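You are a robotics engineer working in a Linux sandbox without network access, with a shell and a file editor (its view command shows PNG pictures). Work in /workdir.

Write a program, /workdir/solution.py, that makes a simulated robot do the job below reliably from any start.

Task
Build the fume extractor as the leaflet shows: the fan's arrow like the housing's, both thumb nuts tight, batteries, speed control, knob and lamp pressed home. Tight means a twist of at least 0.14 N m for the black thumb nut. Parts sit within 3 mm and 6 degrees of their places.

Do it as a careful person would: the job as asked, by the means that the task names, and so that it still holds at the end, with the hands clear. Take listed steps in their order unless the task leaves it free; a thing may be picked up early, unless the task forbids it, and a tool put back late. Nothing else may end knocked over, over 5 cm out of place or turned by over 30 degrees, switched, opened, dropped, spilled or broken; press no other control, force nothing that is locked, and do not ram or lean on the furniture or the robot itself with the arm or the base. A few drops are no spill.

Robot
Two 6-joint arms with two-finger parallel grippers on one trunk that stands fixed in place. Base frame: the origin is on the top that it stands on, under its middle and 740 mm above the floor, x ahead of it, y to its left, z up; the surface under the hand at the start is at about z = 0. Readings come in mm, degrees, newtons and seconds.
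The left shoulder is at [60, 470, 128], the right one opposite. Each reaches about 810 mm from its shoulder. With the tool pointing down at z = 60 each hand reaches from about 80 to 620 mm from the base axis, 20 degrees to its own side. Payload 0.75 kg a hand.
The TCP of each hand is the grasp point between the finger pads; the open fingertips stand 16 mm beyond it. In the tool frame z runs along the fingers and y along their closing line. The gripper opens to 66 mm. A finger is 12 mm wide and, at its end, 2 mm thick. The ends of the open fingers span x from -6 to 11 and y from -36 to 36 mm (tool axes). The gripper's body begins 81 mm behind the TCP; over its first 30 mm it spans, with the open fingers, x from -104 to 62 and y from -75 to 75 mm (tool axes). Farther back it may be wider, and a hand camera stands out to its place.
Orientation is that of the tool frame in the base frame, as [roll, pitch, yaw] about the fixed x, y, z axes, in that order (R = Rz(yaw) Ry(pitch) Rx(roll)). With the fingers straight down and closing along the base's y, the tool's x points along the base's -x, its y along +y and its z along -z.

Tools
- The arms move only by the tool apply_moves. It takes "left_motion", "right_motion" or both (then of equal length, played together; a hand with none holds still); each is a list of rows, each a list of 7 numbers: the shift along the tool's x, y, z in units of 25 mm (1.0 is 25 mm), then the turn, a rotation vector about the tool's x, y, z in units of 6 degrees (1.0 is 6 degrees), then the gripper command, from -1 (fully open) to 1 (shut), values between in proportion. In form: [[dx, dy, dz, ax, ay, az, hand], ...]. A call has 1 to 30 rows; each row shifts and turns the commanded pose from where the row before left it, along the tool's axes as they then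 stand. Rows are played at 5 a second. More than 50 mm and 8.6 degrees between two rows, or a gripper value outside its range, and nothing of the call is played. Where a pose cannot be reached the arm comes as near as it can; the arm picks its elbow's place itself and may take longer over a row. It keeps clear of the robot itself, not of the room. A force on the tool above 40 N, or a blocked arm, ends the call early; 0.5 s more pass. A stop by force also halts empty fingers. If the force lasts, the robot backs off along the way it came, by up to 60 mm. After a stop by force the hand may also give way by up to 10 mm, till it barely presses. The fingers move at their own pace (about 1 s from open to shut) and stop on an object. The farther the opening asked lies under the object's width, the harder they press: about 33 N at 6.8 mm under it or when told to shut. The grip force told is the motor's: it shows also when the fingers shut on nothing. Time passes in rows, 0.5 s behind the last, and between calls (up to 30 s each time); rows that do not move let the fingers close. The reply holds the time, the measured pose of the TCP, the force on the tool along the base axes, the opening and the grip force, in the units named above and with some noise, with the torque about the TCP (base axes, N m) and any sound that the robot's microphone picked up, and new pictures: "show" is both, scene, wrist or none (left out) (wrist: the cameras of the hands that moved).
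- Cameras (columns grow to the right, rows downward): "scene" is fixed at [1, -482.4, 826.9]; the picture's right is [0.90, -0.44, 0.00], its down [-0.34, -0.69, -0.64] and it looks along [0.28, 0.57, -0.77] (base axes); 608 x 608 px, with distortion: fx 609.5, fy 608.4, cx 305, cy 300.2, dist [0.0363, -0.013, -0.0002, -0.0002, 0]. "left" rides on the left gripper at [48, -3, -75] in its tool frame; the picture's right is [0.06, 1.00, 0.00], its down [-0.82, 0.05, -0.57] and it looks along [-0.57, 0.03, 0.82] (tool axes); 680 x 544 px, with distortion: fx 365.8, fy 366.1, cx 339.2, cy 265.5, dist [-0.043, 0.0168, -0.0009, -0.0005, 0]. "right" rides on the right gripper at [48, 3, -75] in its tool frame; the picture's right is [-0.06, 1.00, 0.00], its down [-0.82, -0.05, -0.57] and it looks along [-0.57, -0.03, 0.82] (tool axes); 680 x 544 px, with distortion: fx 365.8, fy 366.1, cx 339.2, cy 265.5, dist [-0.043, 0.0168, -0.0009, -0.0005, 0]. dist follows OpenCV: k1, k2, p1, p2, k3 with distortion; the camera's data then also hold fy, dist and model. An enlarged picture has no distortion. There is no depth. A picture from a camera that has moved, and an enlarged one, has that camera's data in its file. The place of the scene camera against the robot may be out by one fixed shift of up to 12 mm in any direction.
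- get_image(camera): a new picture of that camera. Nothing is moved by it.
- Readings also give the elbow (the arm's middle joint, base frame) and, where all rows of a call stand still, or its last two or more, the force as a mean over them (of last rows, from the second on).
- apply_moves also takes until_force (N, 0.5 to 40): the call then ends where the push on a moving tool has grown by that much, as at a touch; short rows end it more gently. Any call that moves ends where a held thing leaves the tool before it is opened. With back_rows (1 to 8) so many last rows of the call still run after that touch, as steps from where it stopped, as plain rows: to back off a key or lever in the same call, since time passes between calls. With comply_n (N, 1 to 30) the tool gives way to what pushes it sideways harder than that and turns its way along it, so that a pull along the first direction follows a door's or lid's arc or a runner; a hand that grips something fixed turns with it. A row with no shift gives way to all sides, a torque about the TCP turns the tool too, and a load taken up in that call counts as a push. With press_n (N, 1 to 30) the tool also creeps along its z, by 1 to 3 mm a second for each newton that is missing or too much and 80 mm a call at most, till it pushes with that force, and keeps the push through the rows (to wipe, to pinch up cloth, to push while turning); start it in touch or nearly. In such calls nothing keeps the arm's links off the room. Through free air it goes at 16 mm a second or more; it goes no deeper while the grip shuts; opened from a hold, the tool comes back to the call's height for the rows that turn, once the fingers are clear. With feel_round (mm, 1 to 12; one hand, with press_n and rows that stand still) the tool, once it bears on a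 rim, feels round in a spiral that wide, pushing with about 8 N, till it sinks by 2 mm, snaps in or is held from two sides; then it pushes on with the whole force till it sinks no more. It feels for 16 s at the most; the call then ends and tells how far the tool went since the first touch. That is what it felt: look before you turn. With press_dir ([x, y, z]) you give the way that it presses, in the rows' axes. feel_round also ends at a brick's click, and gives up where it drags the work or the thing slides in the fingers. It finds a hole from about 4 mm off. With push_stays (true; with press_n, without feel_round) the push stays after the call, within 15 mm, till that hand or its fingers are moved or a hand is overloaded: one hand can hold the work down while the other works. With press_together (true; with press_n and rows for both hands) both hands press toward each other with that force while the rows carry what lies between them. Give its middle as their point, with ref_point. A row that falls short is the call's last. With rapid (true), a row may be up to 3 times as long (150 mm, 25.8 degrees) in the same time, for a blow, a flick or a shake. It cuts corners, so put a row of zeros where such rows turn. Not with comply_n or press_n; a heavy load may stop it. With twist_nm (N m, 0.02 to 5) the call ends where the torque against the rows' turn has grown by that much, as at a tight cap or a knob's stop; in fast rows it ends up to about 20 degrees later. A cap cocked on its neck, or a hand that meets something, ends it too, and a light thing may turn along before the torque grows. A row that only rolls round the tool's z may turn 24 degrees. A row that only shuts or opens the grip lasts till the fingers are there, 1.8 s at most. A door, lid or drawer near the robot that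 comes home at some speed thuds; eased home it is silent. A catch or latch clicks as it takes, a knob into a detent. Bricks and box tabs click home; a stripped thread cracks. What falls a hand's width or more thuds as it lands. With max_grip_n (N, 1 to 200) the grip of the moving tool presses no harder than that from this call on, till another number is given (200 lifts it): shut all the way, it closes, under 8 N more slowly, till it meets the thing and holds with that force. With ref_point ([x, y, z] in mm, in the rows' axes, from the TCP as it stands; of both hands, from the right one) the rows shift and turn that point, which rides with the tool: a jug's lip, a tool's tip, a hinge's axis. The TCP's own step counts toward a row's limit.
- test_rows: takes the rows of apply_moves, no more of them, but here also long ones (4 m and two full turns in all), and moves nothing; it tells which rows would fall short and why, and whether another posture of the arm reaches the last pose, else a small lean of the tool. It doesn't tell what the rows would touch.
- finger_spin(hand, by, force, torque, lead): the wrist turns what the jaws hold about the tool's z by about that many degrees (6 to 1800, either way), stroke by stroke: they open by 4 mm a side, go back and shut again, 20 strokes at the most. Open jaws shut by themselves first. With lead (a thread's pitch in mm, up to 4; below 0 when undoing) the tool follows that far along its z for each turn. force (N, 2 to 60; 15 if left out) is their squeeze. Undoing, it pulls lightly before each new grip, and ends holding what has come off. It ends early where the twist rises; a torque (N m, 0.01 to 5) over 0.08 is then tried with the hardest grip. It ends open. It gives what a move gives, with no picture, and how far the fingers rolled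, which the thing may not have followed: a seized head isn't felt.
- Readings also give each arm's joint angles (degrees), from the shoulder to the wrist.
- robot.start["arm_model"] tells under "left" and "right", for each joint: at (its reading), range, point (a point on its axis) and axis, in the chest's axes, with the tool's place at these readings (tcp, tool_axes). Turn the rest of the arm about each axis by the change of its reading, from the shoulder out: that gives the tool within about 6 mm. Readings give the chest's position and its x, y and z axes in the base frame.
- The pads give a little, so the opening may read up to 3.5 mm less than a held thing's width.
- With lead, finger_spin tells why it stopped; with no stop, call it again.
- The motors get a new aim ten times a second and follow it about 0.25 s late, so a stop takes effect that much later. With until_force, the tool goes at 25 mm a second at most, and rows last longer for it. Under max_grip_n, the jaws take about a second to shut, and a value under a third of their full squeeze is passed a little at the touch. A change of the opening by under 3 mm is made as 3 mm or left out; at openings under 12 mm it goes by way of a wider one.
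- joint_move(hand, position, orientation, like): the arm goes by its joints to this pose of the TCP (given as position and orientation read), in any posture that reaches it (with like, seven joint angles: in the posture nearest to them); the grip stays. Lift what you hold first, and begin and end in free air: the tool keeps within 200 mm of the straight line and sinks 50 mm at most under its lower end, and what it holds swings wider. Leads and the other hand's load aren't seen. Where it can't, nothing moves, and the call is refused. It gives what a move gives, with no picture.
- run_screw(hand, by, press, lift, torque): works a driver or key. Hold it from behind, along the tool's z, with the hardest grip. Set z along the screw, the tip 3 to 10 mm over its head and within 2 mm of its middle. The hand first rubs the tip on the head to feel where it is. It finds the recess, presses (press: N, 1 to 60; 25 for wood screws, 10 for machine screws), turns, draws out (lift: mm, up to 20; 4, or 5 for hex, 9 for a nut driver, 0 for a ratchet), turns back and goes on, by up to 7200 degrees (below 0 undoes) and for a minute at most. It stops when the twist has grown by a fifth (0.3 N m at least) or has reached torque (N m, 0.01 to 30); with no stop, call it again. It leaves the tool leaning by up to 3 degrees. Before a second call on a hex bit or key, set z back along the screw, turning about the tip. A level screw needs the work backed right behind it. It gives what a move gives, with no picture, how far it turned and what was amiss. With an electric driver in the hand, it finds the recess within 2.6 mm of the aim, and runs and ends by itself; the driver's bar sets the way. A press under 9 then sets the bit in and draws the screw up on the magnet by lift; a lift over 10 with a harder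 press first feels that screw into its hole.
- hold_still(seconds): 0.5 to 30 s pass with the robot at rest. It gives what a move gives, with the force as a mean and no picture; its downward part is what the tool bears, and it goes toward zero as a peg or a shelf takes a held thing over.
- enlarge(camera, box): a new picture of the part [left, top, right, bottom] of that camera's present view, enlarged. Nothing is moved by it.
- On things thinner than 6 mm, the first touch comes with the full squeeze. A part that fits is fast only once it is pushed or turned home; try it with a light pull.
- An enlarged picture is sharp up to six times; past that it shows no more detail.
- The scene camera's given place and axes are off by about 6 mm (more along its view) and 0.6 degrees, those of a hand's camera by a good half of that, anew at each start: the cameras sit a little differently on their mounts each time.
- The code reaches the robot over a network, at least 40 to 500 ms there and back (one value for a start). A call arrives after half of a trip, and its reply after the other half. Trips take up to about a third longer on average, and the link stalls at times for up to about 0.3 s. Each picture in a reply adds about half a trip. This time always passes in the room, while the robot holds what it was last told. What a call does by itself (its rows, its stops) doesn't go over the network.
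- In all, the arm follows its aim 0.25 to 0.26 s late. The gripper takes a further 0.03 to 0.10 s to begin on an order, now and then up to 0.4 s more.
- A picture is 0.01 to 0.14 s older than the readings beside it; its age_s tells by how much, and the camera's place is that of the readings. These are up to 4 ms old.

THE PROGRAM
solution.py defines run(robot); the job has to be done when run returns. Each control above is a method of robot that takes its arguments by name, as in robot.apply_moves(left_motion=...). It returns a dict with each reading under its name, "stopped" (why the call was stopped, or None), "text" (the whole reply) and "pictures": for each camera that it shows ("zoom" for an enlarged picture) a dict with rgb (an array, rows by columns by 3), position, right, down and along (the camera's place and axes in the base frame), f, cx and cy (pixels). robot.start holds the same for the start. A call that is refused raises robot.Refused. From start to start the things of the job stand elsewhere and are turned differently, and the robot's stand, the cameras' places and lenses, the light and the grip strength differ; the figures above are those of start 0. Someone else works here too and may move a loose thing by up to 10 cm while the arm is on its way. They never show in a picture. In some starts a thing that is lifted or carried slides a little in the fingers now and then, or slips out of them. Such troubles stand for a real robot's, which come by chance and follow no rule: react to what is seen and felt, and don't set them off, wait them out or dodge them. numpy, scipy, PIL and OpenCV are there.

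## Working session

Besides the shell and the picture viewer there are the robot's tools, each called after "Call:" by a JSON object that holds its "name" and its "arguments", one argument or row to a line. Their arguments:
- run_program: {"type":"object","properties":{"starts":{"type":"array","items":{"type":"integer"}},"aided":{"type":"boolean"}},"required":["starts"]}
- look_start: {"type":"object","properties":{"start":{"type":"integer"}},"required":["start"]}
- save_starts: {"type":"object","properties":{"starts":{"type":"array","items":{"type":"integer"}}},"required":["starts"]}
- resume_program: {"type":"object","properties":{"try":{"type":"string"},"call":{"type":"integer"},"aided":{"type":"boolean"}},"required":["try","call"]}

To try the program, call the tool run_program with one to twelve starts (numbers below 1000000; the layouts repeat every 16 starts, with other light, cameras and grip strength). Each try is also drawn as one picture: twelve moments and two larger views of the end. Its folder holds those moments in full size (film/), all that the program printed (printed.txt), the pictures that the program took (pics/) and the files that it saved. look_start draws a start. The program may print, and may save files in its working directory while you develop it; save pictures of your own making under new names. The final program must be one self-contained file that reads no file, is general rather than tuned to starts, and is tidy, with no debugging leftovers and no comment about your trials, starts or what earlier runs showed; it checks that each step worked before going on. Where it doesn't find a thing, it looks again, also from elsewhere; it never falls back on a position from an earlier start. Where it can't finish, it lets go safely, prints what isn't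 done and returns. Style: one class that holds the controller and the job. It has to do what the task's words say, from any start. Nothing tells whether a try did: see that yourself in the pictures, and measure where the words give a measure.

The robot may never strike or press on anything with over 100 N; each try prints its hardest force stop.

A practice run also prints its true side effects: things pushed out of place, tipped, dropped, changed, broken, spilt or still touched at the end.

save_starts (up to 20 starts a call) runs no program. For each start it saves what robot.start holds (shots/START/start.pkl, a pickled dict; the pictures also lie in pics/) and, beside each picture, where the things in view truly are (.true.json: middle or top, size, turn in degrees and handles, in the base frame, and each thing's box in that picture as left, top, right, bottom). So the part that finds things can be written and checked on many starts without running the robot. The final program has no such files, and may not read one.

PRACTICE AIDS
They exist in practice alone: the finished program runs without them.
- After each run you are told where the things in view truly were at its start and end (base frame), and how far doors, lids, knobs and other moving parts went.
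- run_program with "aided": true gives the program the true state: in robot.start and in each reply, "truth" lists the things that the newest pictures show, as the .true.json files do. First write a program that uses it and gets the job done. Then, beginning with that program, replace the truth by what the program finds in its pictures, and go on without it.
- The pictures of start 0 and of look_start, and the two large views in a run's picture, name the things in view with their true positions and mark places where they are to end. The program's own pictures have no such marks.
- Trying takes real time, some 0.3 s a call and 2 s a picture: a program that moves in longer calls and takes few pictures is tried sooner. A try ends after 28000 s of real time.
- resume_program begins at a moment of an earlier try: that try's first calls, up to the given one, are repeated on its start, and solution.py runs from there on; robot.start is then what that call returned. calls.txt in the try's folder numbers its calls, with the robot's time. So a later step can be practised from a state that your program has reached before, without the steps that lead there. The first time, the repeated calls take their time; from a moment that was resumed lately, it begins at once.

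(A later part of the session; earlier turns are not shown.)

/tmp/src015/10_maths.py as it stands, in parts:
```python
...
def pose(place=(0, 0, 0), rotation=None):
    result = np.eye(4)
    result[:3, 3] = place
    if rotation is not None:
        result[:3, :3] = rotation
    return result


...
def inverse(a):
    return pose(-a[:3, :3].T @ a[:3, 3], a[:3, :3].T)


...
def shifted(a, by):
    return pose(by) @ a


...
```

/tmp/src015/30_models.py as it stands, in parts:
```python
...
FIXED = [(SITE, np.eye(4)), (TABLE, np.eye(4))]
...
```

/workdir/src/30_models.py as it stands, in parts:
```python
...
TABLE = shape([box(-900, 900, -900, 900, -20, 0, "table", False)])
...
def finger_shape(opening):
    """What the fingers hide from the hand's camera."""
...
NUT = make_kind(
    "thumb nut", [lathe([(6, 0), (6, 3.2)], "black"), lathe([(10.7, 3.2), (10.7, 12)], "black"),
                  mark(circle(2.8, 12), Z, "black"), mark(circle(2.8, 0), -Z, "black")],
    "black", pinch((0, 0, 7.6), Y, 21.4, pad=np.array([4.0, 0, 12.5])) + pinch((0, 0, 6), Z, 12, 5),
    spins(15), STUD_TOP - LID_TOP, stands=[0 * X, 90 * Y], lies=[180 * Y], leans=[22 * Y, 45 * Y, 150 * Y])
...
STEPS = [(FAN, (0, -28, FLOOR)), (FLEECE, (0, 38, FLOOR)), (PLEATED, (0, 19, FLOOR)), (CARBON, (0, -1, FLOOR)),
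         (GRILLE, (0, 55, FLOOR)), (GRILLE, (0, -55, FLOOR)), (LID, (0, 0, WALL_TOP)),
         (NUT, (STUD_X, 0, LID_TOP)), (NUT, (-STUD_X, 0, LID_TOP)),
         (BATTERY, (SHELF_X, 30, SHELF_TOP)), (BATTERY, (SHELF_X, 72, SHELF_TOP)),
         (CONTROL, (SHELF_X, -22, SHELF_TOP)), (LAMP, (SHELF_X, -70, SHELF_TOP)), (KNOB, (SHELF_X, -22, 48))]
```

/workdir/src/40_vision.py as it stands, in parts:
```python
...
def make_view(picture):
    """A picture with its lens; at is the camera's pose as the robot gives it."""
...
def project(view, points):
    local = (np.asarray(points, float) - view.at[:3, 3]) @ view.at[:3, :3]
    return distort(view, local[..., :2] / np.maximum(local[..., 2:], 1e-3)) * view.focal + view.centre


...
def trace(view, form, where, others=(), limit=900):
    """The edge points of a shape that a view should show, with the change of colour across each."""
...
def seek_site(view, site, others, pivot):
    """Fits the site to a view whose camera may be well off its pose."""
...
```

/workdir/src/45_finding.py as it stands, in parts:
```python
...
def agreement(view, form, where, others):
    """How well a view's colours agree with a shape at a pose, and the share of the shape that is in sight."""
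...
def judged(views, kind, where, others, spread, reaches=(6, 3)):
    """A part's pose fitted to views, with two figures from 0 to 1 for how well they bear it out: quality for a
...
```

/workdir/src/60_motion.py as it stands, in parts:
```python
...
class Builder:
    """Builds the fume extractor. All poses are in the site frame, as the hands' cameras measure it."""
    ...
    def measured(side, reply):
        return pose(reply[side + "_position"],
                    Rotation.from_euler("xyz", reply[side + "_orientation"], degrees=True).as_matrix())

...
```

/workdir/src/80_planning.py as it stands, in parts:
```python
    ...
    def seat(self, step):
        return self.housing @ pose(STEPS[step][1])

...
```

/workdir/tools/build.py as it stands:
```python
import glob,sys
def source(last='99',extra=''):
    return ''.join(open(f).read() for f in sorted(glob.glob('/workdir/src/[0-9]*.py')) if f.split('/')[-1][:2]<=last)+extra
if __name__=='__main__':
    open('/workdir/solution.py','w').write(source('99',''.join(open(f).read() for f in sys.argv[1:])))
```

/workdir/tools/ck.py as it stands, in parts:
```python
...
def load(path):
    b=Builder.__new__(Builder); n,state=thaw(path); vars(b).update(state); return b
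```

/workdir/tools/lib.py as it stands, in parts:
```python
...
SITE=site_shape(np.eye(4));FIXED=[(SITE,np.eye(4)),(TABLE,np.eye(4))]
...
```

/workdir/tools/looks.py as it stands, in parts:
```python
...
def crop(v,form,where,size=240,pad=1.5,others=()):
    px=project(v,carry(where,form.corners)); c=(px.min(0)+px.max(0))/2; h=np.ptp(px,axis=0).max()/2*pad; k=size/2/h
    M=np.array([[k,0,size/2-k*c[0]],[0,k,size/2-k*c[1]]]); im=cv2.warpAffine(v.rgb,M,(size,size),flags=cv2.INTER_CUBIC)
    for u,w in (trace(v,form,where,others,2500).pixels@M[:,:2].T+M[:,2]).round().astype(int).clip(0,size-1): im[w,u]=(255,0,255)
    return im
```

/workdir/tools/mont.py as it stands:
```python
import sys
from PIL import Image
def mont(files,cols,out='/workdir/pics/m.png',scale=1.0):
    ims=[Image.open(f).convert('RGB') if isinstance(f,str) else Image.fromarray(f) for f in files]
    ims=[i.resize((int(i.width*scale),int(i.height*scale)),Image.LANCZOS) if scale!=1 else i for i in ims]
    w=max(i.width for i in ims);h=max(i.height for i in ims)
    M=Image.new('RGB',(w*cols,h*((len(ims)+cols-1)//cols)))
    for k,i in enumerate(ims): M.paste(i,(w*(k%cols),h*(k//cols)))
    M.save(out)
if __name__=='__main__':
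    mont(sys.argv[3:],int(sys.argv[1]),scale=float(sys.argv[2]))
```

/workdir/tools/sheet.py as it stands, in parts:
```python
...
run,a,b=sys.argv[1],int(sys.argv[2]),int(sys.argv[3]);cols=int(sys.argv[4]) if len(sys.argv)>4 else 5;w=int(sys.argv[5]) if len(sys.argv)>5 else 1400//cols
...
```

```bash
cd /workdir && cat src/87_fitting.py src/90_job.py src/99_end.py; cat dev/common.py dev/full.py
```

```text
    # ------------------------------------------------------------ fitting
    # Seats are given in the housing's frame here, since each look may find the housing shifted.

    def height_over(self, arm, seat):
        return (self.tool(arm) @ arm.held.in_hand)[2, 3] - seat[2, 3]

    def line_up(self, arm, seat, learn=True):
        """Brings the held part to a pose as exactly as the arm can."""
        held = arm.held
        self.glide(arm, self.housing @ seat @ inverse(held.in_hand), 8.0, learn=learn)
        self.sight_load(arm)
        place = nearest_twin(held.part.kind, self.housing @ seat, self.tool(arm) @ held.in_hand)
        self.settle(arm, place @ inverse(held.in_hand), place[:3, 3], within=0.55, tries=6)

    def enter(self, arm, seat, tries=9):
        """Lowers the held part into the guides of its seat; where it meets a rim, it tries again beside."""
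        held, kind = arm.held, arm.held.part.kind
        for attempt in range(tries):
            above = shifted(seat, Z * (kind.entry + 3) + spiral(attempt))
            self.line_up(arm, above, learn=attempt == 0)
            self.push(arm, self.housing @ shifted(above, -10 * Z) @ inverse(held.in_hand), 2.0, rows=1, speed=3.0)
            if kind.round:
                self.sight_load(arm)
            if self.height_over(arm, seat) < kind.entry - (4.5 if kind is NUT else 3):
                return
        raise Trouble(f"the {kind.name} does not go into its seat")

    def lower(self, arm, seat):
        """Lowers the held part along its guides, a little at a time so that a jam builds up no great force."""
        jams = 0
        while jams < 3:
            wanted = max(self.height_over(arm, seat) - 15, -1)
            tool = self.housing @ shifted(seat, Z * wanted) @ inverse(arm.held.in_hand)
            self.push(arm, tool, 4.0, rows=1, speed=10.0)
            if self.height_over(arm, seat) > wanted + 8:
                jams += 1
                self.line_up(arm, shifted(seat, Z * (self.height_over(arm, seat) + 4)), learn=False)
            elif wanted < 0:
                return
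        raise Trouble(f"the {arm.held.part.kind.name} jams on the way into its seat")

    def press(self, arm, force, rows=10):
        """Presses straight down with a force."""
        self.regain_aim(arm)
        down = -self.tool(arm)[2, :3]
        return self.send(arm, np.tile(arm.aim, (rows, 1)), press_n=force, press_dir=down.tolist())

    def insert(self, arm, seat):
        """Puts the held part into its seat and lets go of it."""
        kind = arm.held.part.kind
        seat = inverse(self.housing) @ self.bring(arm, seat, kind.entry + 16)
        self.heard.clear()
        self.enter(arm, seat)
        if kind is not NUT:
            self.lower(arm, seat)
        if kind in PUSH_FITS and not self.snapped():
            self.press(arm, 14.0)
        self.relax(arm)
        self.release(arm)

    def snapped(self):
        return any("snap" in sound for sound in self.heard)

    def gauge(self, part, step, views):
        """Measures from the side how high a part stands over its seat."""
        kind, views = part.kind, list(views)
        for attempt in range(6):
            if attempt or not views:
                views.append(self.look_at(carry(self.seat(step), kind.form.high * Z), views, part,
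                                          distance=(150, 230), slant=(22, 48)))
            seat, others = nearest_twin(kind, self.seat(step), part.pose), self.bodies(part)
            heights = {0, 4, 8, round(np.clip(part.pose[2, 3] - seat[2, 3], 0, None) / 4) * 4}
            results = [judged(views[-3:], kind, shifted(seat, Z * height), others, [0.5, 0.5, 3, 1, 1, 1])
                       for height in heights]
            best = max((result for result in results if result.pose[2, 3] > seat[2, 3] - 2.5),
                       key=lambda result: result.belief, default=Record(belief=0.0))
            if best.belief > (0.33 if kind is FAN else 0.5) and best.information[2, 2] > 22:
                part.pose = best.pose
                return best.pose[2, 3] - seat[2, 3]
            if attempt > 1 and best.belief < 0.3:
                break
        raise Lost(f"the {kind.name} is not in its seat", part)

    def press_down(self, part, force):
        """Presses on top of a part with the fingertips, which straddle the speed control's shaft."""
        top, opening = (26.0, 15.0) if part.kind is CONTROL else (part.kind.form.high[2], 0.0)
        touch = part.pose[:3, 3] + top * Z
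        plan = self.easiest(touches(touch)[:, None], opening, self.maps(part))
        if not plan:
            raise Trouble(f"there is no room to press the {part.kind.name}")
        arm, tool = plan.arm, plan.tools[0]
        arm.opening = opening
        self.approach(arm, tool, 22 * Z)
        self.look(arm)
        self.glide(arm, shifted(tool, 4 * Z), 7.0)
        self.settle(arm, shifted(tool, 4 * Z), touch, within=1.0, tries=3)
        self.push(arm, shifted(tool, -Z), 5.0, rows=2, speed=3.0)
        self.press(arm, force)
        self.lift(arm, 25.0)

    def press_home(self, part, step, height):
        """Presses on a part till it is down in its seat, where a push fit is heard to snap in."""
        snaps = part.kind in PUSH_FITS
        for _ in range(3):
            if height < 2 and (self.snapped() or not snaps):
                return
            self.press_down(part, 30.0 if snaps else 10.0)
            height = self.gauge(part, step, [])
        if height > (2 if self.snapped() or not snaps else 0.8):
            raise Trouble(f"the {part.kind.name} does not go home")

    def stroke(self, arm, axis, end, pace=8.3, **options):
        """Rolls the hand about a nut's axis, which passes between the pads; tells whether it met a twist."""
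        start = turn_vector(inverse(axis) @ self.tool(arm))[2]
        angles = np.linspace(start, end, 2 + int(abs(end - start) / pace))[1:]
        path = self.joints_for(arm, np.array([axis @ turned(Z * angle) @ pose(-NUT_GRIP) for angle in angles]))
        return "torque" in (self.follow(arm, path, learn=False, **options)["stopped"] or "")

    def tighten(self, part, step):
        """Turns a nut down its stud stroke by stroke, till a fresh grip finds it tight from the start."""
        upright = pose((0, 0, 5.0), turn(180 * Y))
        tools = np.array([[self.seat(step) @ upright @ spin @ pose(-NUT_GRIP)] for spin in spins(30)])
        plan = self.easiest(tools, 36.0, self.maps(part))
        if not plan:
            raise Trouble("there is no room to turn the thumb nut")
        arm, grip, stopped, tight = plan.arm, TURNING_GRIP, False, False
        upright = upright @ turned(-Z * self.joints_for(arm, self.seat(step) @ upright @ pose(-NUT_GRIP))[5])
        first = upright @ turned(-STROKE * Z) @ pose(-NUT_GRIP)
        arm.opening = 38.0
        self.approach(arm, self.seat(step) @ first, 24 * Z)
        self.look(arm)
        axis, tool = self.seat(step) @ upright, self.seat(step) @ first
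        self.settle(arm, shifted(tool, 18 * Z), within=1.2, tries=3)
        self.glide(arm, tool, 6.0)
        for _ in range(20):
            if self.settle(arm, tool, axis[:3, 3], within=1.1, tries=4) > 3.5:
                raise Trouble("the fingers do not get to the thumb nut")
            self.set_opening(arm, 0, max_grip_n=grip)
            if abs(arm.width - 20.5) > 2.5:
                raise Lost("the thumb nut is not on its stud", part)
            bearing = np.tile(np.r_[-3 * Z, 0, 0, 0], (30, 1))
            if stopped:
                stopped = tight = self.stroke(arm, axis, 42 - STROKE, 2.0, press=bearing, twist_nm=TWIST + 0.03)
                grip += 4
            else:
                stopped = self.stroke(arm, axis, STROKE, press=bearing, twist_nm=TWIST)
            self.set_opening(arm, 38.0, max_grip_n=200)
            if tight or self.stroke(arm, axis, -STROKE, twist_nm=TWIST):
                break
            arm.aim = None
        self.lift(arm, 30.0)
        if not tight or self.gauge(part, step, []) > 2.4:
            raise Trouble("the thumb nut is not tight")

    # ------------------------------------------------------------ the job

    @staticmethod
    def in_guides(part, seat):
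        miss = difference(nearest_twin(part.kind, part.pose, seat), seat)
        return np.linalg.norm(miss[:2]) < 4 and -4 < miss[2] < part.kind.entry - 2 and np.linalg.norm(miss[3:]) < 10

    def carry_out(self, move):
        """Picks a part up and seats it or sets it down; returns a view of the result."""
        self.pick(move)
        (self.insert if move.seating else self.put_down)(move.arm, move.goal)
        return self.look(move.arm)

    def next_move(self, parts, step, aside=False):
        """The easiest move for one of some parts; None if a part has been slid to a better place instead."""
        moves = [move for move in (self.plan(part, step, aside) for part in parts) if move]
        move = min(moves, key=lambda move: move.cost, default=None)
        part = move.part if move else parts[0]
        if (move is None or move.doubtful) and self.shove(part, STEPS[:step] if aside else ()):
            return None
        if move is None:
            raise Lost(f"the {part.kind.name} lies where it can't be grasped", part)
        return move

    def advance(self, step):
        """Does the next thing that a step of the leaflet needs; tells whether the step is done."""
        kind, seat = STEPS[step][0], self.seat(step)
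        parts = [part for part in self.parts if part.kind is kind and not part.fitted]
        if all(part.pose is None for part in parts):
            self.recover(parts[0], seat)
        parts, views = [part for part in parts if part.pose is not None], []
        if kind is FAN and abs(parts[0].pose[2, 1]) > 0.8:
            self.stand_up(parts[0])
            return False
        if kind is FAN:
            self.read_arrow(parts[0])
        part = next((part for part in parts if self.in_guides(part, seat)), None)
        if part is None:
            move = self.next_move(parts, step)
            if move is None:
                return False
            part, views = move.part, [self.carry_out(move)]
            if not move.seating:
                self.confirm(part, views)
                return False
        height = self.gauge(part, step, views)
        if kind is FAN:
            self.read_arrow(part, views)
            if not self.in_guides(part, seat):
                raise Trouble("the fan's arrow points the wrong way")
        if kind is NUT:
            self.tighten(part, step)
        else:
            self.press_home(part, step, height)
        part.fitted = True
        return True

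    def confirm(self, part, views):
        """Measures where a part has come to rest that was set down."""
        result = locate(views, part.kind, levelled(part.kind, part.pose), self.bodies(part), (10, 6, 3))
        if result.belief > 0.55:
            part.pose = nearest_twin(part.kind, result.pose, part.pose, part.kind.lookalikes)
        elif not self.examine(part):
            raise Lost(f"the {part.kind.name} did not stay where it was put", part)

    def make_way(self, step):
        """Moves a part aside that the parts fitted before it would put out of reach."""
        part = self.parts[step]
        if part.pose is None or self.within_grasp(part.kind, part.pose, self.maps(part, STEPS[:step])):
            return True
        move = self.next_move([part], step, aside=True)
        if move:
            self.confirm(part, [self.carry_out(move)])
        return move is not None

    def back_off(self):
        """Puts back what is held, and opens and lifts a hand that is down among the things."""
        for arm in self.arms:
            if arm.held:
                self.relax(arm)
                self.lift(arm, 25.0)
                self.put_down(arm, arm.held.part.origin)
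            elif self.headroom(arm, self.joints(arm)[None])[0] < 25:
                arm.opening = min(arm.opening, arm.width)
                self.relax(arm)
                self.set_opening(arm, arm.width + 8, max_grip_n=200)
                self.lift(arm, 40.0)

    def persist(self, action, step, failures=8):
        """Repeats an action till it reports success. After a failure it notes the setback, backs off and finds
        what was lost."""
        lost = trouble = None
        for _ in range(30):
            try:
                if trouble:
                    self.back_off()
                if lost:
                    self.recover(lost, self.seat(step))
                lost = trouble = self.attempt = None
                if action(step):
                    return
            except self.faults as error:
                failures, trouble, lost = failures - 1, error, getattr(error, "part", lost)
                print(f"{STEPS[step][0].name}: {error}")
                if self.attempt:
                    self.attempt[0].setbacks.append(self.attempt[1])
                if not failures:
                    break
        raise Trouble(f"the {STEPS[step][0].name} could not be fitted")

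    def withdraw(self):
        """Lets go and takes both hands well clear."""
        self.back_off()
        for arm in self.arms:
            arm.opening = OPEN
            self.travel(arm, PARK)

    def build(self):
        done = 0
        try:
            self.inventory(self.survey())
            for step in range(len(STEPS)):
                if STEPS[step][0] in (NUT, *PUSH_FITS):
                    with contextlib.suppress(Trouble):
                        self.persist(self.make_way, step, 3)
            for step in range(len(STEPS)):
                self.persist(self.advance, step)
                done += 1
            print("The fume extractor is built.")
        except self.faults as error:
            print(f"Stopped: {error}. Not done:", ", ".join(kind.name for kind, _ in STEPS[done:]))
        for _ in range(3):
            with contextlib.suppress(*self.faults):
                return self.withdraw()


def run(robot):
    Builder(robot).build()


import pickle, time, io, os, sys, traceback
np.set_printoptions(precision=2, suppress=True, linewidth=200)
KINDS = {k.name: k for k, _ in STEPS}
NOTES = None; LIMIT = 3200
def note(*a):
    print(f'[{ROBOT.n} {ROBOT.clock:.0f}s]', *a, file=NOTES, flush=True)
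class Logged:
    def __init__(s, robot): s.r = robot; s.start = robot.start; s.Refused = robot.Refused; s.log = []; s.n = 0; s.clock = robot.start.get('clock', 0)
    def __getattr__(s, name):
        def call(**k):
            r = getattr(s.r, name)(**k); s.n += 1; s.clock = r.get('clock', s.clock); s.last = r
            s.log.append((name, k, {a: b for a, b in r.items() if a != 'pictures'}))
            if r.get('stopped'): note('   STOP', name, r['stopped'])
            extra = [l for l in r.get('text', '').split('\n') if not l.startswith(('clock', 'left_', 'right_', 'chest', 'left joints', 'right joints', 'stops so far'))]
            if any(extra): note('   TEXT', ' / '.join(extra)[:400])
            if s.clock > LIMIT: raise SystemExit
            return r
        return call
def slim(v): return Record(**{**vars(v), 'smooth': None, 'slopes': None, 'masks': None, 'ground': None, 'novel': None})
class P(pickle.Pickler):
    def persistent_id(s, o):
        if isinstance(o, Record):
            for n, k in KINDS.items():
                if o is k: return ('k', n)
                if o is k.form: return ('f', n)
        if isinstance(o, np.ndarray) and o.ndim == 3 and o.size > 500000:
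            return ('i', cv2.imencode('.png', o)[1].tobytes()) if o.dtype == np.uint8 else ('n', 0)
        if isinstance(o, np.ndarray) and o.ndim == 2 and o.size > 200000: return ('n', 0)
class U(pickle.Unpickler):
    def persistent_load(s, p):
        return None if p[0] == 'n' else cv2.imdecode(np.frombuffer(p[1], np.uint8), 1) if p[0] == 'i' else KINDS[p[1]] if p[0] == 'k' else KINDS[p[1]].form
    def find_class(s, m, n): return globals()[n] if 'run_path' in m else super().find_class(m, n)
def thaw(path):
    n, state = U(open(path, 'rb')).load()
    for v in state.get('recent', []): v.smooth = cv2.GaussianBlur(v.rgb.astype(np.float32), (0, 0), .7)
    return n, state
def checkpoint(b, tag='', full=False):
    state = {k: v for k, v in vars(b).items() if k not in ('robot', 'faults') and not callable(v)}
    state['cached_maps'] = (None, None)
    state.pop('last_view', 0)
    P(open(f'ck{ROBOT.n}.pkl', 'wb')).dump((ROBOT.n, state)); note('CHECKPOINT', tag)
def begin(robot, resume=None):
    global ROBOT, NOTES
    ROBOT = Logged(robot); NOTES = open('notes.txt', 'w')
    if resume:
        b = Builder.__new__(Builder); ROBOT.n, state = thaw(resume); vars(b).update(state); b.robot = ROBOT; b.faults = (Trouble, robot.Refused, ValueError)
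    else: b = Builder(ROBOT)
    os.makedirs('looks', exist_ok=True)
    def wrap(name, after):
        f = getattr(b, name)
        def g(*a, **k):
            before = {arm.side: (b.tool(arm), arm.held and arm.held.in_hand) for arm in b.arms}
            r = f(*a, **k); after(before, r, *a[:after.__code__.co_argcount - 2]); return r
        setattr(b, name, g)
    def keep(view, bodies):
        im = view.rgb.copy()
        for form, where, c in bodies:
            for u, v in trace(view, form, where, [(f, w) for f, w, _ in bodies if f is not form], 2500).pixels.round().astype(int): im[v, u] = c
        cv2.imwrite(f'looks/{ROBOT.n}.jpg', im[..., ::-1], [1, 92])
    def everything(): return [(f, w, (255, 0, 255) if f is b.site else (0, 255, 255)) for f, w in b.bodies() if f is not TABLE]
    def looked(before, view, arm):
        b.last_view = view; note('look', arm.side[0], view.sighted, difference(view.tool, before[arm.side][0]), 'H', difference(b.housing, np.eye(4))[[0, 1, 5]]); record_look(b, arm, view, ROBOT.n)
    def loaded(before, r, arm):
        h = arm.held; note('  load', 'change', difference(h.in_hand, before[arm.side][1], PAD), 'total', difference(h.in_hand, vars(h).setdefault('first', before[arm.side][1]), PAD), 'w', arm.width)
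        keep(b.last_view, everything() + [(h.part.kind.form, b.last_view.tool @ h.in_hand, (0, 255, 0))])
    def sighted(before, r, arm, part, *a):
        note('  part', part.kind.name, carry(part.pose, part.kind.middle), 'axis', part.pose[:3, 2]); keep(b.last_view, everything())
    wrap('look', looked); wrap('sight_load', loaded); wrap('sight_part', sighted)
    wrap('settle', lambda before, r, arm, goal, point=None: note('  settle from', difference(before[arm.side][0], goal, point), 'to', difference(b.tool(arm), goal, point)))
    wrap('push', lambda before, r, arm, goal, force, *a: note('  push', force, 'miss', difference(b.tool(arm), goal, carry(goal, arm.held.in_hand[:3, 3] if arm.held else PAD)), 'F', ROBOT.last[arm.side + '_force']))
    wrap('follow', lambda before, r, arm, path, **k: note('  followed', len(path), difference(b.tool(arm), arm.shoulder @ forward(path[-1])), ROBOT.last[arm.side + '_force']) if sys._getframe(2).f_code.co_name in ('slide', 'tip_up') else 0)
    wrap('set_opening', lambda before, r, arm, o, *a: note('  opening', round(o, 1), arm.width, 'moved', difference(b.tool(arm), before[arm.side][0])))
    def spy(name, before=None, after=None):
        f = getattr(b, name)
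        def g(*a, **k):
            if before: before(*a)
            try: r = f(*a, **k)
            except Exception as e:
                if not getattr(e, 'told', 0): note('TROUBLE in', name, repr(e), [s.name for s in traceback.extract_tb(e.__traceback__) if s.name != 'g'][-4:]); e.told = 1
                raise
            if after: after(r, *a)
            return r
        setattr(b, name, g)
    def where(p): return None if p.pose is None else (carry(p.pose, p.kind.middle).round(1), p.pose[:3, 2])
    def inventoried(r, views):
        for p in b.parts: note('  have', p.kind.name, where(p))
        b.recent = views; checkpoint(b, 'inventory'); b.recent = []
    def gauged(r, part, step, views):
        v = b.last_view; seat = b.seat(step); q = judged([v], part.kind, part.pose, b.bodies(part), [.1] * 6, (3,))
        note('GAUGE', part.kind.name, f'{r:.1f} q{q.belief:.2f}', difference(nearest_twin(part.kind, part.pose, seat), seat)); b.keep(v)
    def found(r, part, *a):
        note('FOUND', part.kind.name, where(part))
        b.keep(b.last_view)
        checkpoint(b, 'found')
    def searched(r, views, part, *a):
        if getattr(b, 'searching', 0): b.recent = views; checkpoint(b, f'search {part.kind.name} {r}'); b.recent = []
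    spy('inventory', after=inventoried); spy('pick', tell); spy('gauge', after=gauged); spy('back_off', lambda: note('BACK OFF'))
    spy('advance', after=lambda r, step: checkpoint(b, f'DONE {step} {STEPS[step][0].name}' if r else f'in {step}')); spy('make_way'); spy('withdraw')
    spy('recover', lambda p, s: (note('RECOVER', p.kind.name, where(p)), setattr(b, 'searching', 1)), found); spy('find_in', after=searched)
    spy('find_at', after=lambda r, views, part, w: r and note('  at hint', part.kind.name))
    spy('confirm', after=lambda r, p, v: (note('  lies', where(p)), b.keep(v[0]))); spy('examine', after=lambda r, p, *a: (note('EXAMINE', p.kind.name, r, where(p)), b.keep(b.last_view)))
    spy('press_down', lambda p, f: note('PRESS DOWN', p.kind.name, f)); spy('stand_up', lambda p: note('STAND UP', where(p))); spy('shove', lambda p, *a: note('SHOVE', p.kind.name, where(p)), lambda r, *a: note('SHOVED', r)); spy('slide', lambda p, plan: note('SLIDE', plan.from_behind, plan.arm.side, plan.opening, 'tilt', round(angle_between(plan.tools[0][:3, 2], -Z)), 'to', carry(plan.goal, p.kind.middle)))
    spy('stroke', after=lambda r, arm, axis, end, *a: note('  stroke to', end, r, 'got', arm.read[5].round(1), 'off', carry(b.tool(arm), NUT_GRIP) - axis[:3, 3], 'T', ROBOT.last[arm.side + '_torque'], 'F', ROBOT.last[arm.side + '_force'], 'w', arm.width, ROBOT.last[arm.side + '_gripper_force']))
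    b.keep = lambda v: keep(v, everything())
    return b
def end(): pickle.dump(ROBOT.log, open('log.pkl', 'wb')); pickle.dump(LOOKS, open('looks.pkl', 'wb')); note('cpu', round(time.process_time()), 'MB', __import__('resource').getrusage(0).ru_maxrss // 1024)
def tell(m): note('PLAN', m.part.kind.name, m.arm.side, 'w', m.width, 'tilt', round(angle_between(m.pick[:3, 2], -Z)), '->', round(angle_between((m.goal @ inverse(m.part.pose) @ m.pick)[:3, 2], -Z)), 'seat' if m.seating else m.goal[:3, 3], 'cost', round(m.cost))
def which_start(robot):
    def key(s): return np.r_[s['left_position'], s['right_position'], s['pictures']['scene']['position']]
    return int(np.argmin([np.abs(key(pickle.load(open(f'/workdir/shots/{i}/start.pkl', 'rb'))) - key(robot.start)).sum() for i in range(16)]))
LOOKS = []
def record_look(b, arm, view, n):
    f, stack, names = sys._getframe(1), [], None
    while f:
        if f.f_code.co_name not in ('g', 'looked', 'look', '<lambda>', 'go_on', 'persist', 'build', 'run', '<module>'):
            stack.append(f.f_code.co_name)
            if names is None and 'part' in f.f_locals and f.f_locals['part'] is not None: names = [i for i, p in enumerate(b.parts) if p is f.f_locals['part']]
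        f = f.f_back
    LOOKS.append(dict(n=n, side=arm.side, at=view.at, tool=view.tool, opening=arm.held.width if arm.held else arm.width, stack=stack, part=names and names[0], score=view.sighted,
                      held=arm.held and ([p is arm.held.part for p in b.parts].index(True), arm.held.in_hand), poses=[p.pose for p in b.parts], fitted=[p.fitted for p in b.parts], housing=b.housing))

def run(robot):
    b = begin(robot); note('start', os.getcwd())
    try: b.build()
    except SystemExit: note('FAILED time'); print('FAILED time')
    except Exception: note('CRASH', traceback.format_exc()); raise
    finally: note('END'); end()
```

```bash
cd /workdir && cat tools/sheet.py; cat runs/023_start66/printed.txt; wc -l runs/023_start66/calls.txt; ls runs/023_start66/pics | wc -l; sed -n 560,700p runs/023_start66/calls.txt | cut -c1-150 | grep -v "^$" | head -150
```

```text
# contact sheet of a run's wrist pictures: python3 tools/sheet.py RUN from to [cols] [width]
import sys,glob,cv2,numpy as np
run,a,b=sys.argv[1],int(sys.argv[2]),int(sys.argv[3]);cols=int(sys.argv[4]) if len(sys.argv)>4 else 5;w=int(sys.argv[5]) if len(sys.argv)>5 else 1400//cols
fs=[f for f in sorted(glob.glob(f'/workdir/runs/{run}/pics/*_[lr]*.png')) if a<=int(f.split('/')[-1].split('_')[0])<=b]
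t=[cv2.putText(cv2.resize(cv2.imread(f),(w,w*4//5),interpolation=cv2.INTER_AREA),f.split('/')[-1][:5],(3,14),0,.5,(0,255,255),1) for f in fs]
t+=[0*t[0]]*(-len(t)%cols)
cv2.imwrite('/tmp/a.png',np.vstack([np.hstack(t[i:i+cols]) for i in range(0,len(t),cols)]));print(len(fs))
battery: the battery slipped out of the fingers
grille: the fingers do not get to the grille
grille: the fingers missed the grille
grille: the grille is not where it was
thumb nut: the thumb nut is not in its seat
thumb nut: the thumb nut did not slide as meant
thumb nut: the thumb nut lies where it can't be grasped
thumb nut: the thumb nut is not in its seat
thumb nut: the thumb nut is not in its seat
thumb nut: the thumb nut is not where it was
thumb nut: the thumb nut is not in its seat
thumb nut: the thumb nut is not in its seat
Stopped: the thumb nut could not be fitted. Not done: thumb nut, battery, battery, speed control, lamp, knob
812 runs/023_start66/calls.txt
462
560 1254.3 s apply_moves
561 1258.6 s apply_moves
562 1260.2 s apply_moves
563 1261.0 s apply_moves
564 1263.3 s apply_moves
565 1265.4 s apply_moves
566 1266.6 s apply_moves
567 1267.7 s apply_moves
568 1269.7 s apply_moves
569 1270.5 s apply_moves
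570 1278.1 s apply_moves
571 1279.9 s apply_moves
572 1281.5 s apply_moves
573 1282.3 s apply_moves
574 1284.7 s apply_moves
575 1285.5 s apply_moves
576 1287.8 s apply_moves
577 1288.6 s apply_moves
578 1289.4 s apply_moves
579 1290.2 s apply_moves
580 1291.5 s apply_moves
581 1293.1 s apply_moves
582 1297.4 s apply_moves
583 1299.4 s apply_moves
584 1300.2 s apply_moves
585 1303.0 s apply_moves
586 1303.8 s apply_moves
587 1305.3 s apply_moves
588 1306.1 s apply_moves
589 1306.9 s joint_move
590 1307.8 s apply_moves
591 1308.6 s apply_moves
592 1309.6 s apply_moves
593 1310.4 s apply_moves
594 1312.7 s apply_moves
595 1313.5 s apply_moves
596 1315.1 s apply_moves
597 1316.3 s apply_moves
598 1318.1 s apply_moves
599 1318.9 s apply_moves
600 1323.1 s apply_moves
601 1323.9 s apply_moves
602 1328.0 s apply_moves
603 1328.8 s apply_moves
604 1336.1 s apply_moves
605 1339.3 s apply_moves
606 1340.2 s apply_moves
607 1345.1 s apply_moves
608 1345.9 s apply_moves
609 1349.5 s apply_moves
610 1350.4 s apply_moves
611 1356.4 s apply_moves
612 1357.4 s apply_moves
613 1358.2 s apply_moves
614 1363.2 s apply_moves
615 1364.0 s apply_moves
616 1377.4 s apply_moves
617 1380.7 s apply_moves
618 1381.5 s apply_moves
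619 1383.5 s apply_moves
620 1385.0 s apply_moves
621 1390.5 s apply_moves
622 1391.3 s joint_move
623 1393.0 s apply_moves
624 1394.7 s apply_moves
625 1395.5 s apply_moves
626 1399.9 s apply_moves
627 1400.7 s apply_moves
628 1405.7 s apply_moves
629 1406.6 s apply_moves
630 1410.0 s apply_moves
631 1410.8 s apply_moves
632 1417.4 s apply_moves
633 1418.2 s apply_moves
634 1421.7 s apply_moves
635 1422.5 s apply_moves
636 1428.9 s apply_moves
637 1429.7 s apply_moves
638 1436.3 s apply_moves
639 1437.1 s apply_moves
640 1440.3 s apply_moves
641 1441.2 s apply_moves
642 1445.8 s apply_moves
643 1446.6 s apply_moves
644 1450.0 s apply_moves
645 1450.8 s apply_moves
646 1455.2 s apply_moves
647 1456.0 s apply_moves
648 1459.7 s apply_moves
649 1460.5 s apply_moves
650 1468.0 s apply_moves
651 1468.8 s apply_moves
652 1471.9 s apply_moves
653 1472.7 s apply_moves
654 1477.0 s apply_moves
655 1477.8 s apply_moves
656 1481.3 s apply_moves
657 1482.1 s apply_moves
658 1492.4 s apply_moves
659 1493.2 s apply_moves
660 1496.9 s apply_moves
661 1497.8 s apply_moves
662 1508.8 s apply_moves
663 1509.6 s apply_moves
664 1512.5 s apply_moves
665 1513.4 s apply_moves
666 1518.2 s apply_moves
667 1519.0 s apply_moves
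668 1522.6 s apply_moves
669 1523.7 s apply_moves
670 1524.5 s apply_moves
671 1529.1 s apply_moves
672 1530.0 s apply_moves
673 1533.4 s apply_moves
674 1534.3 s apply_moves
675 1540.5 s apply_moves
676 1541.3 s apply_moves
677 1544.4 s apply_moves
678 1545.3 s apply_moves
679 1549.1 s apply_moves
680 1549.9 s apply_moves
681 1554.7 s apply_moves
682 1555.5 s apply_moves
683 1558.9 s apply_moves
684 1559.8 s apply_moves
685 1563.8 s apply_moves
686 1564.6 s apply_moves
687 1570.6 s apply_moves
688 1571.4 s apply_moves
689 1577.0 s apply_moves
690 1580.4 s apply_moves
691 1581.2 s apply_moves
692 1584.6 s apply_moves
693 1585.4 s apply_moves
694 1590.2 s apply_moves
695 1591.0 s apply_moves
696 1596.5 s apply_moves
697 1597.3 s apply_moves
698 1601.1 s apply_moves
699 1601.9 s apply_moves
700 1605.3 s apply_moves
```

```bash
cd /workdir && python3 tools/sheet.py 023_start66 500 650 7 && cp /tmp/a.png /tmp/b.png; python3 tools/sheet.py 023_start66 650 770 7
```

```text
12
53
```

View /tmp/b.png

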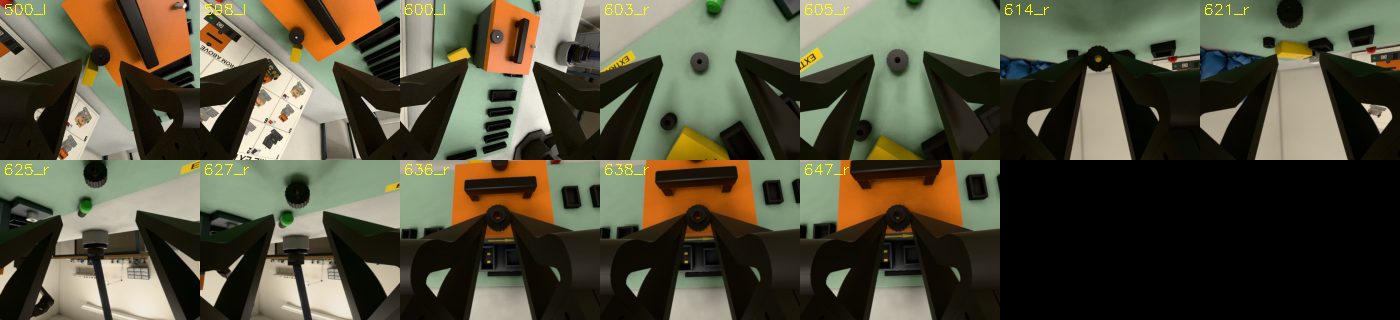

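View /tmp/a.png

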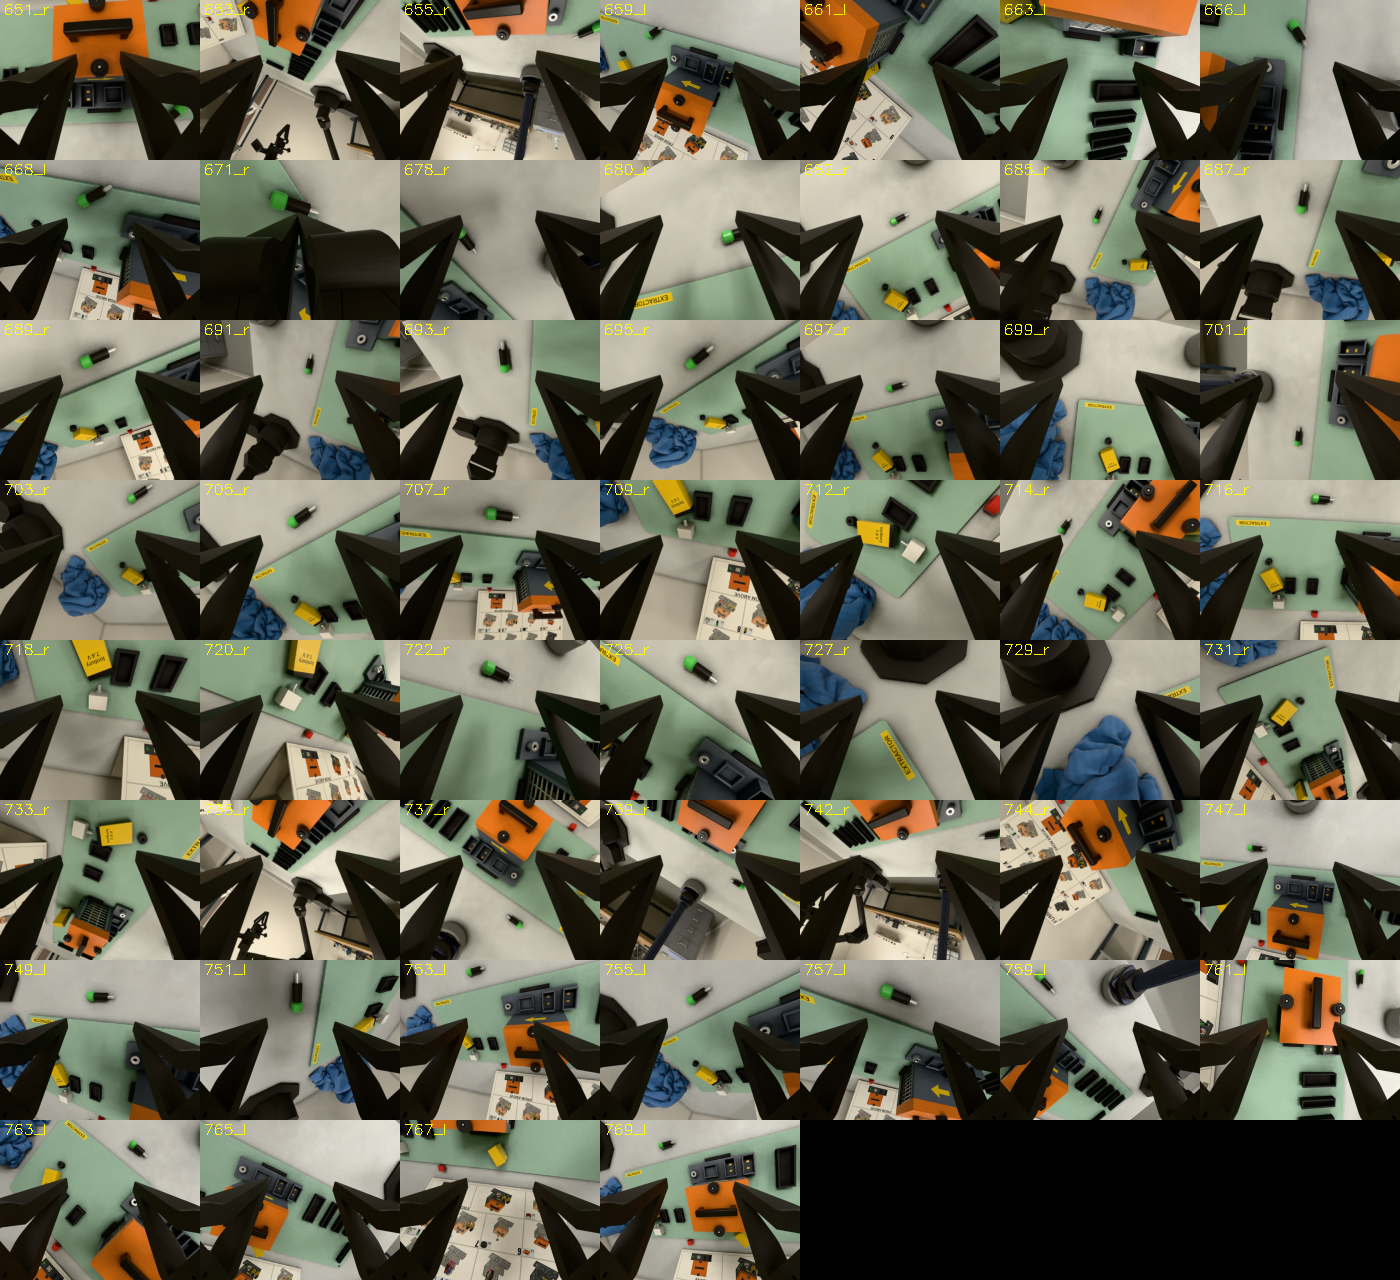

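```bash
cd /workdir && cat tools/lib.py tools/ck.py; cat runs/023_start66/pics/651_right.json; echo; grep -h "GAUGE thumb" runs/020_*/notes.txt | head -40; ls runs/023_start66
```

```text
import sys,pickle,time,glob,os,json;sys.path.insert(0,'/workdir/tools')
from build import source
from mont import mont
exec(source('98'))
SITE=site_shape(np.eye(4));FIXED=[(SITE,np.eye(4)),(TABLE,np.eye(4))]
np.set_printoptions(precision=2,suppress=True,linewidth=220)
def fat(v):
    v.smooth=cv2.GaussianBlur(v.rgb.astype(np.float32),(0,0),.7);v.ground=None;return v
def aims(log,side):
    """replays commanded joints from a call log"""
    base=pose((60,470 if side=='left' else -470,128));C=None;out=[]
    for n,k,r in log:
        if n=='joint_move' and k['hand']==side: C=pose(k['position'],Rotation.from_euler('xyz',k['orientation'],degrees=True).as_matrix())
        elif n=='apply_moves' and side+'_motion' in k:
            for row in k[side+'_motion']: C=C@pose(np.array(row[:3])*25,turn(np.array(row[3:6])*6))
        else: continue
        out.append(Record(t=r['clock'],aim=backward(inverse(base)@C),read=backward(inverse(base)@Builder.measured(side,r)),r=r,k=k,n=n))
    return out
def plot(series,out='/workdir/pics/m.png',W=1500,H=190):
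    """series: list of (title,[(x,y,colour)...])"""
    im=np.full((H*len(series),W,3),255,np.uint8)
    for i,(title,curves) in enumerate(series):
        xs=np.concatenate([c[0] for c in curves]);ys=np.concatenate([c[1] for c in curves])
        f=lambda x,y:np.c_[50+(x-xs.min())/(np.ptp(xs)+1e-9)*(W-60),i*H+H-8-(y-ys.min())/(np.ptp(ys)+1e-9)*(H-16)].astype(np.int32)
        st=10**np.floor(np.log10(np.ptp(ys)/2+1e-9));st*=1 if np.ptp(ys)/st<9 else 2 if np.ptp(ys)/st<14 else 5
        for y in np.arange(np.ceil(ys.min()/st)*st,ys.max(),st):
            p=f(np.array([xs.min(),xs.max()]),np.array([y,y]));cv2.line(im,p[0],p[1],(215,215,215));cv2.putText(im,f'{y:.1f}',(2,p[0,1]+4),0,.4,(0,0,0))
        for x,y,c in curves:
            p=f(np.array(x),np.array(y));cv2.polylines(im,[p],False,c,1,cv2.LINE_AA)
            for q in p: cv2.circle(im,q,2,c,-1)
        cv2.putText(im,title,(60,i*H+16),0,.5,(0,0,0))
    cv2.imwrite(out,im)
exec(open('/workdir/tools/lib.py').read())
exec(open('/workdir/dev/common.py').read())
def load(path):
    b=Builder.__new__(Builder); n,state=thaw(path); vars(b).update(state); return b
{"position": [257.2, 24.5, 255.4], "right": [-0.0206, -0.9989, -0.0409], "down": [-0.9871, 0.0268, -0.1578], "along": [0.1587, 0.0372, -0.9866], "f": 365.8, "cx": 339.2, "cy": 265.5, "fy": 366.1, "dist": [-0.043, 0.0168, -0.0009, -0.0005, 0], "model": "radial", "age_s": 0.016}
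[374 756s] GAUGE thumb nut 5.1 q0.87 [ 0.23  0.03  5.1  -0.06  0.04  0.01]
[458 1005s] GAUGE thumb nut 1.6 q0.88 [ 0.11  0.27  1.58 -0.05  0.09 -0.01]
[460 1008s] GAUGE thumb nut 1.3 q0.86 [ 0.04  0.31  1.3  -0.12  0.09 -0.  ]
[498 1087s] GAUGE thumb nut 0.2 q0.81 [ 0.18  0.36  0.2   0.01 -0.1  -0.  ]
[524 1132s] GAUGE thumb nut 5.5 q0.80 [-0.19 -0.32  5.46 -0.08 -0.35 -0.01]
[641 1468s] GAUGE thumb nut 0.4 q0.86 [-0.1   0.26  0.37 -0.15 -0.3  -0.02]
[701 1569s] GAUGE thumb nut -0.0 q0.81 [ 0.22  0.33 -0.05  0.23 -0.26 -0.01]
[251 515s] GAUGE thumb nut 3.7 q0.80 [ 0.31 -0.16  3.75  0.11 -0.25  0.01]
[335 786s] GAUGE thumb nut -0.1 q0.69 [-0.06  0.46 -0.12 -0.12  0.01 -0.  ]
[360 833s] GAUGE thumb nut 5.2 q0.81 [-0.18 -0.16  5.17 -0.08 -0.23  0.01]
[454 1150s] GAUGE thumb nut -0.5 q0.77 [ 0.01  0.14 -0.54  0.09 -0.29 -0.  ]
[280 626s] GAUGE thumb nut 4.1 q0.87 [ 0.42 -0.01  4.13  0.12  0.24  0.01]
[370 935s] GAUGE thumb nut 0.8 q0.84 [ 0.16  0.15  0.78  0.03 -0.05 -0.02]
[407 1004s] GAUGE thumb nut 5.0 q0.77 [-0.13  0.09  4.99 -0.01 -0.08  0.  ]
[495 1330s] GAUGE thumb nut 0.2 q0.80 [ 0.26  0.09  0.25  0.04 -0.18 -0.01]
[270 556s] GAUGE thumb nut 4.3 q0.86 [ 0.14 -0.01  4.29  0.21  0.1   0.01]
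[374 832s] GAUGE thumb nut -0.7 q0.83 [ 0.27 -0.36 -0.69 -0.08 -0.2   0.  ]
[401 879s] GAUGE thumb nut 4.7 q0.82 [-0.09  0.17  4.7   0.08  0.34 -0.01]
[482 1154s] GAUGE thumb nut 0.1 q0.90 [ 0.17  0.38  0.14 -0.46 -0.26  0.01]
[350 722s] GAUGE thumb nut 4.7 q0.85 [-0.36 -0.04  4.66  0.02 -0.06  0.  ]
[435 1003s] GAUGE thumb nut 0.4 q0.82 [ 0.39  0.84  0.36  0.07 -0.11  0.  ]
[464 1054s] GAUGE thumb nut 4.2 q0.81 [-0.38  0.01  4.24 -0.3  -0.46  0.01]
[557 1367s] GAUGE thumb nut 0.3 q0.86 [ 0.16  0.34  0.3  -0.22 -0.1   0.02]
[297 563s] GAUGE thumb nut 4.3 q0.83 [ 0.31 -0.16  4.33  0.2  -0.01  0.01]
[395 841s] GAUGE thumb nut -0.1 q0.81 [ 0.62 -0.22 -0.12  0.15  0.03  0.  ]
[417 883s] GAUGE thumb nut 4.6 q0.84 [ 0.1  -0.07  4.62  0.15 -0.06 -0.  ]
[495 1156s] GAUGE thumb nut -0.2 q0.88 [ 0.1   0.47 -0.17 -0.09 -0.27 -0.01]
calls.txt
film
film.png
pics
printed.txt
solution.py
```

```bash
cd /workdir && cat > tools/off.py <<'EOF'
# exec: offline views of a run without notes. pic(run, n) -> view with camera pose found from the site
exec(open('/workdir/tools/lib.py').read())
from PIL import Image
def pic(run,n,others=(),off=(333,22,0),opening=66,held=None):
    f=glob.glob(f'/workdir/runs/{run}/pics/{n:03d}_[lr]*.png')[0]
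    d=json.load(open(f[:-3]+'json'));d['rgb']=np.array(Image.open(f).convert('RGB'))
    v=make_view(d);side=f.split('_')[-1][:-4];v.side=side
    s=pickle.load(open('/workdir/shots/0/start.pkl','rb'))
    v.mount=inverse(Builder.measured(side,s))@make_view(s['pictures'][side]).at
    v.at=pose(-np.array(off,float))@v.at;v.raw=v.at
    tool=v.at@inverse(v.mount);v.blockers=[(finger_shape(opening),tool)]
    r=seek_site(v,SITE,[(TABLE,np.eye(4)),*others],tool[:3,3])
    v.score=r.score;v.count=r.count;v.at=inverse(r.pose)@v.at;v.tool=v.at@inverse(v.mount);v.blockers=[(finger_shape(opening),v.tool)]
    return v
def overlay(v,bodies,crop=None,scale=1):
    im=v.rgb.copy()
    if scale!=1: im=cv2.resize(im,None,fx=scale,fy=scale,interpolation=cv2.INTER_CUBIC)
    for i,(form,where) in enumerate(bodies):
        if form is TABLE: continue
        for u,w in ((trace(v,form,where,[b for j,b in enumerate(bodies) if j!=i],2500).pixels+.5)*scale-.5).round().astype(int): im[w,u]=(255,0,255) if i==0 else (0,255,255)
    if crop is not None:
        c=(project(v,crop[0])*scale).astype(int);h=crop[1]*scale
        im=np.pad(im,((h,h),(h,h),(0,0)))[max(c[1],0):max(c[1],0)+2*h,max(c[0],0):max(c[0],0)+2*h]
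    return im[...,::-1]
def seated(n): return [(k.form,pose(p)) for k,p in STEPS[:n]]
EOF
cat > /tmp/t.py <<'EOF'
exec(open('/workdir/tools/off.py').read())
o=seated(8);seat=pose(STEPS[8][1]);vs=[];ims=[]
for n in (651,653,655):
    v=pic('023_start66',n,o,opening=38 if n==651 else 66);vs.append(v);print(n,v.score,v.count)
    for h in (0,4,8):
        r=judged(vs[-3:],NUT,shifted(seat,Z*h),FIXED+o,[.5,.5,3,1,1,1]);print(h,r.pose[:3,3],'bel %.2f sc %.2f q %.2f'%(r.belief,r.score,r.quality),r.information[2,2].round())
    r=judged([v],NUT,shifted(seat,Z*4),FIXED+o,[.5,.5,3,1,1,1]);print(' alone',r.pose[:3,3],r.belief,r.score,agreement(v,NUT.form,r.pose,FIXED+o))
    ims.append(overlay(v,FIXED+o+[(NUT.form,r.pose)],(seat[:3,3],75),3))
cv2.imwrite('/tmp/b.png',np.hstack(ims))
EOF
python3 /tmp/t.py; python3 tools/sheet.py 023_start66 770 1000 9
```

```text
651 0.6865525378866404 112.0895006663048
0 [-44.47  -0.22 110.76] bel 0.81 sc 0.81 q 0.63 6.0
4 [-44.57  -0.23 111.21] bel 0.81 sc 0.81 q 0.63 5.0
8 [-44.96  -0.15 118.71] bel 0.31 sc 0.31 q 0.17 1.0
 alone [-44.57  -0.23 111.21] 0.8082061838974864 0.8082061838974864 (np.float64(0.8799136069114473), np.float64(0.9558216350123865))
653 0.7266310294066478 235.3923724395458
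0 [-44.25  -0.22 110.91] bel 0.66 sc 0.66 q 0.49 27.0
4 [-44.8   -0.11 118.42] bel 0.25 sc 0.25 q 0.12 12.0
8 [-44.74  -0.17 122.7 ] bel 0.21 sc 0.22 q 0.07 11.0
 alone [-44.19  -0.02 118.42] 0.26802300439452614 0.26802300439452614 (np.float64(0.6138528138528138), np.float64(1.0))
655 0.7282918372335172 163.16485596912338
0 [-44.45  -0.22 111.15] bel 0.47 sc 0.47 q 0.30 32.0
4 [-44.97  -0.18 118.85] bel 0.25 sc 0.25 q 0.09 17.0
8 [-44.61  -0.24 122.63] bel 0.16 sc 0.19 q 0.05 19.0
 alone [-44.63  -0.11 119.66] 0.19936878630064567 0.25259636408232444 (np.float64(0.43142250530785564), np.float64(1.0))
45
```

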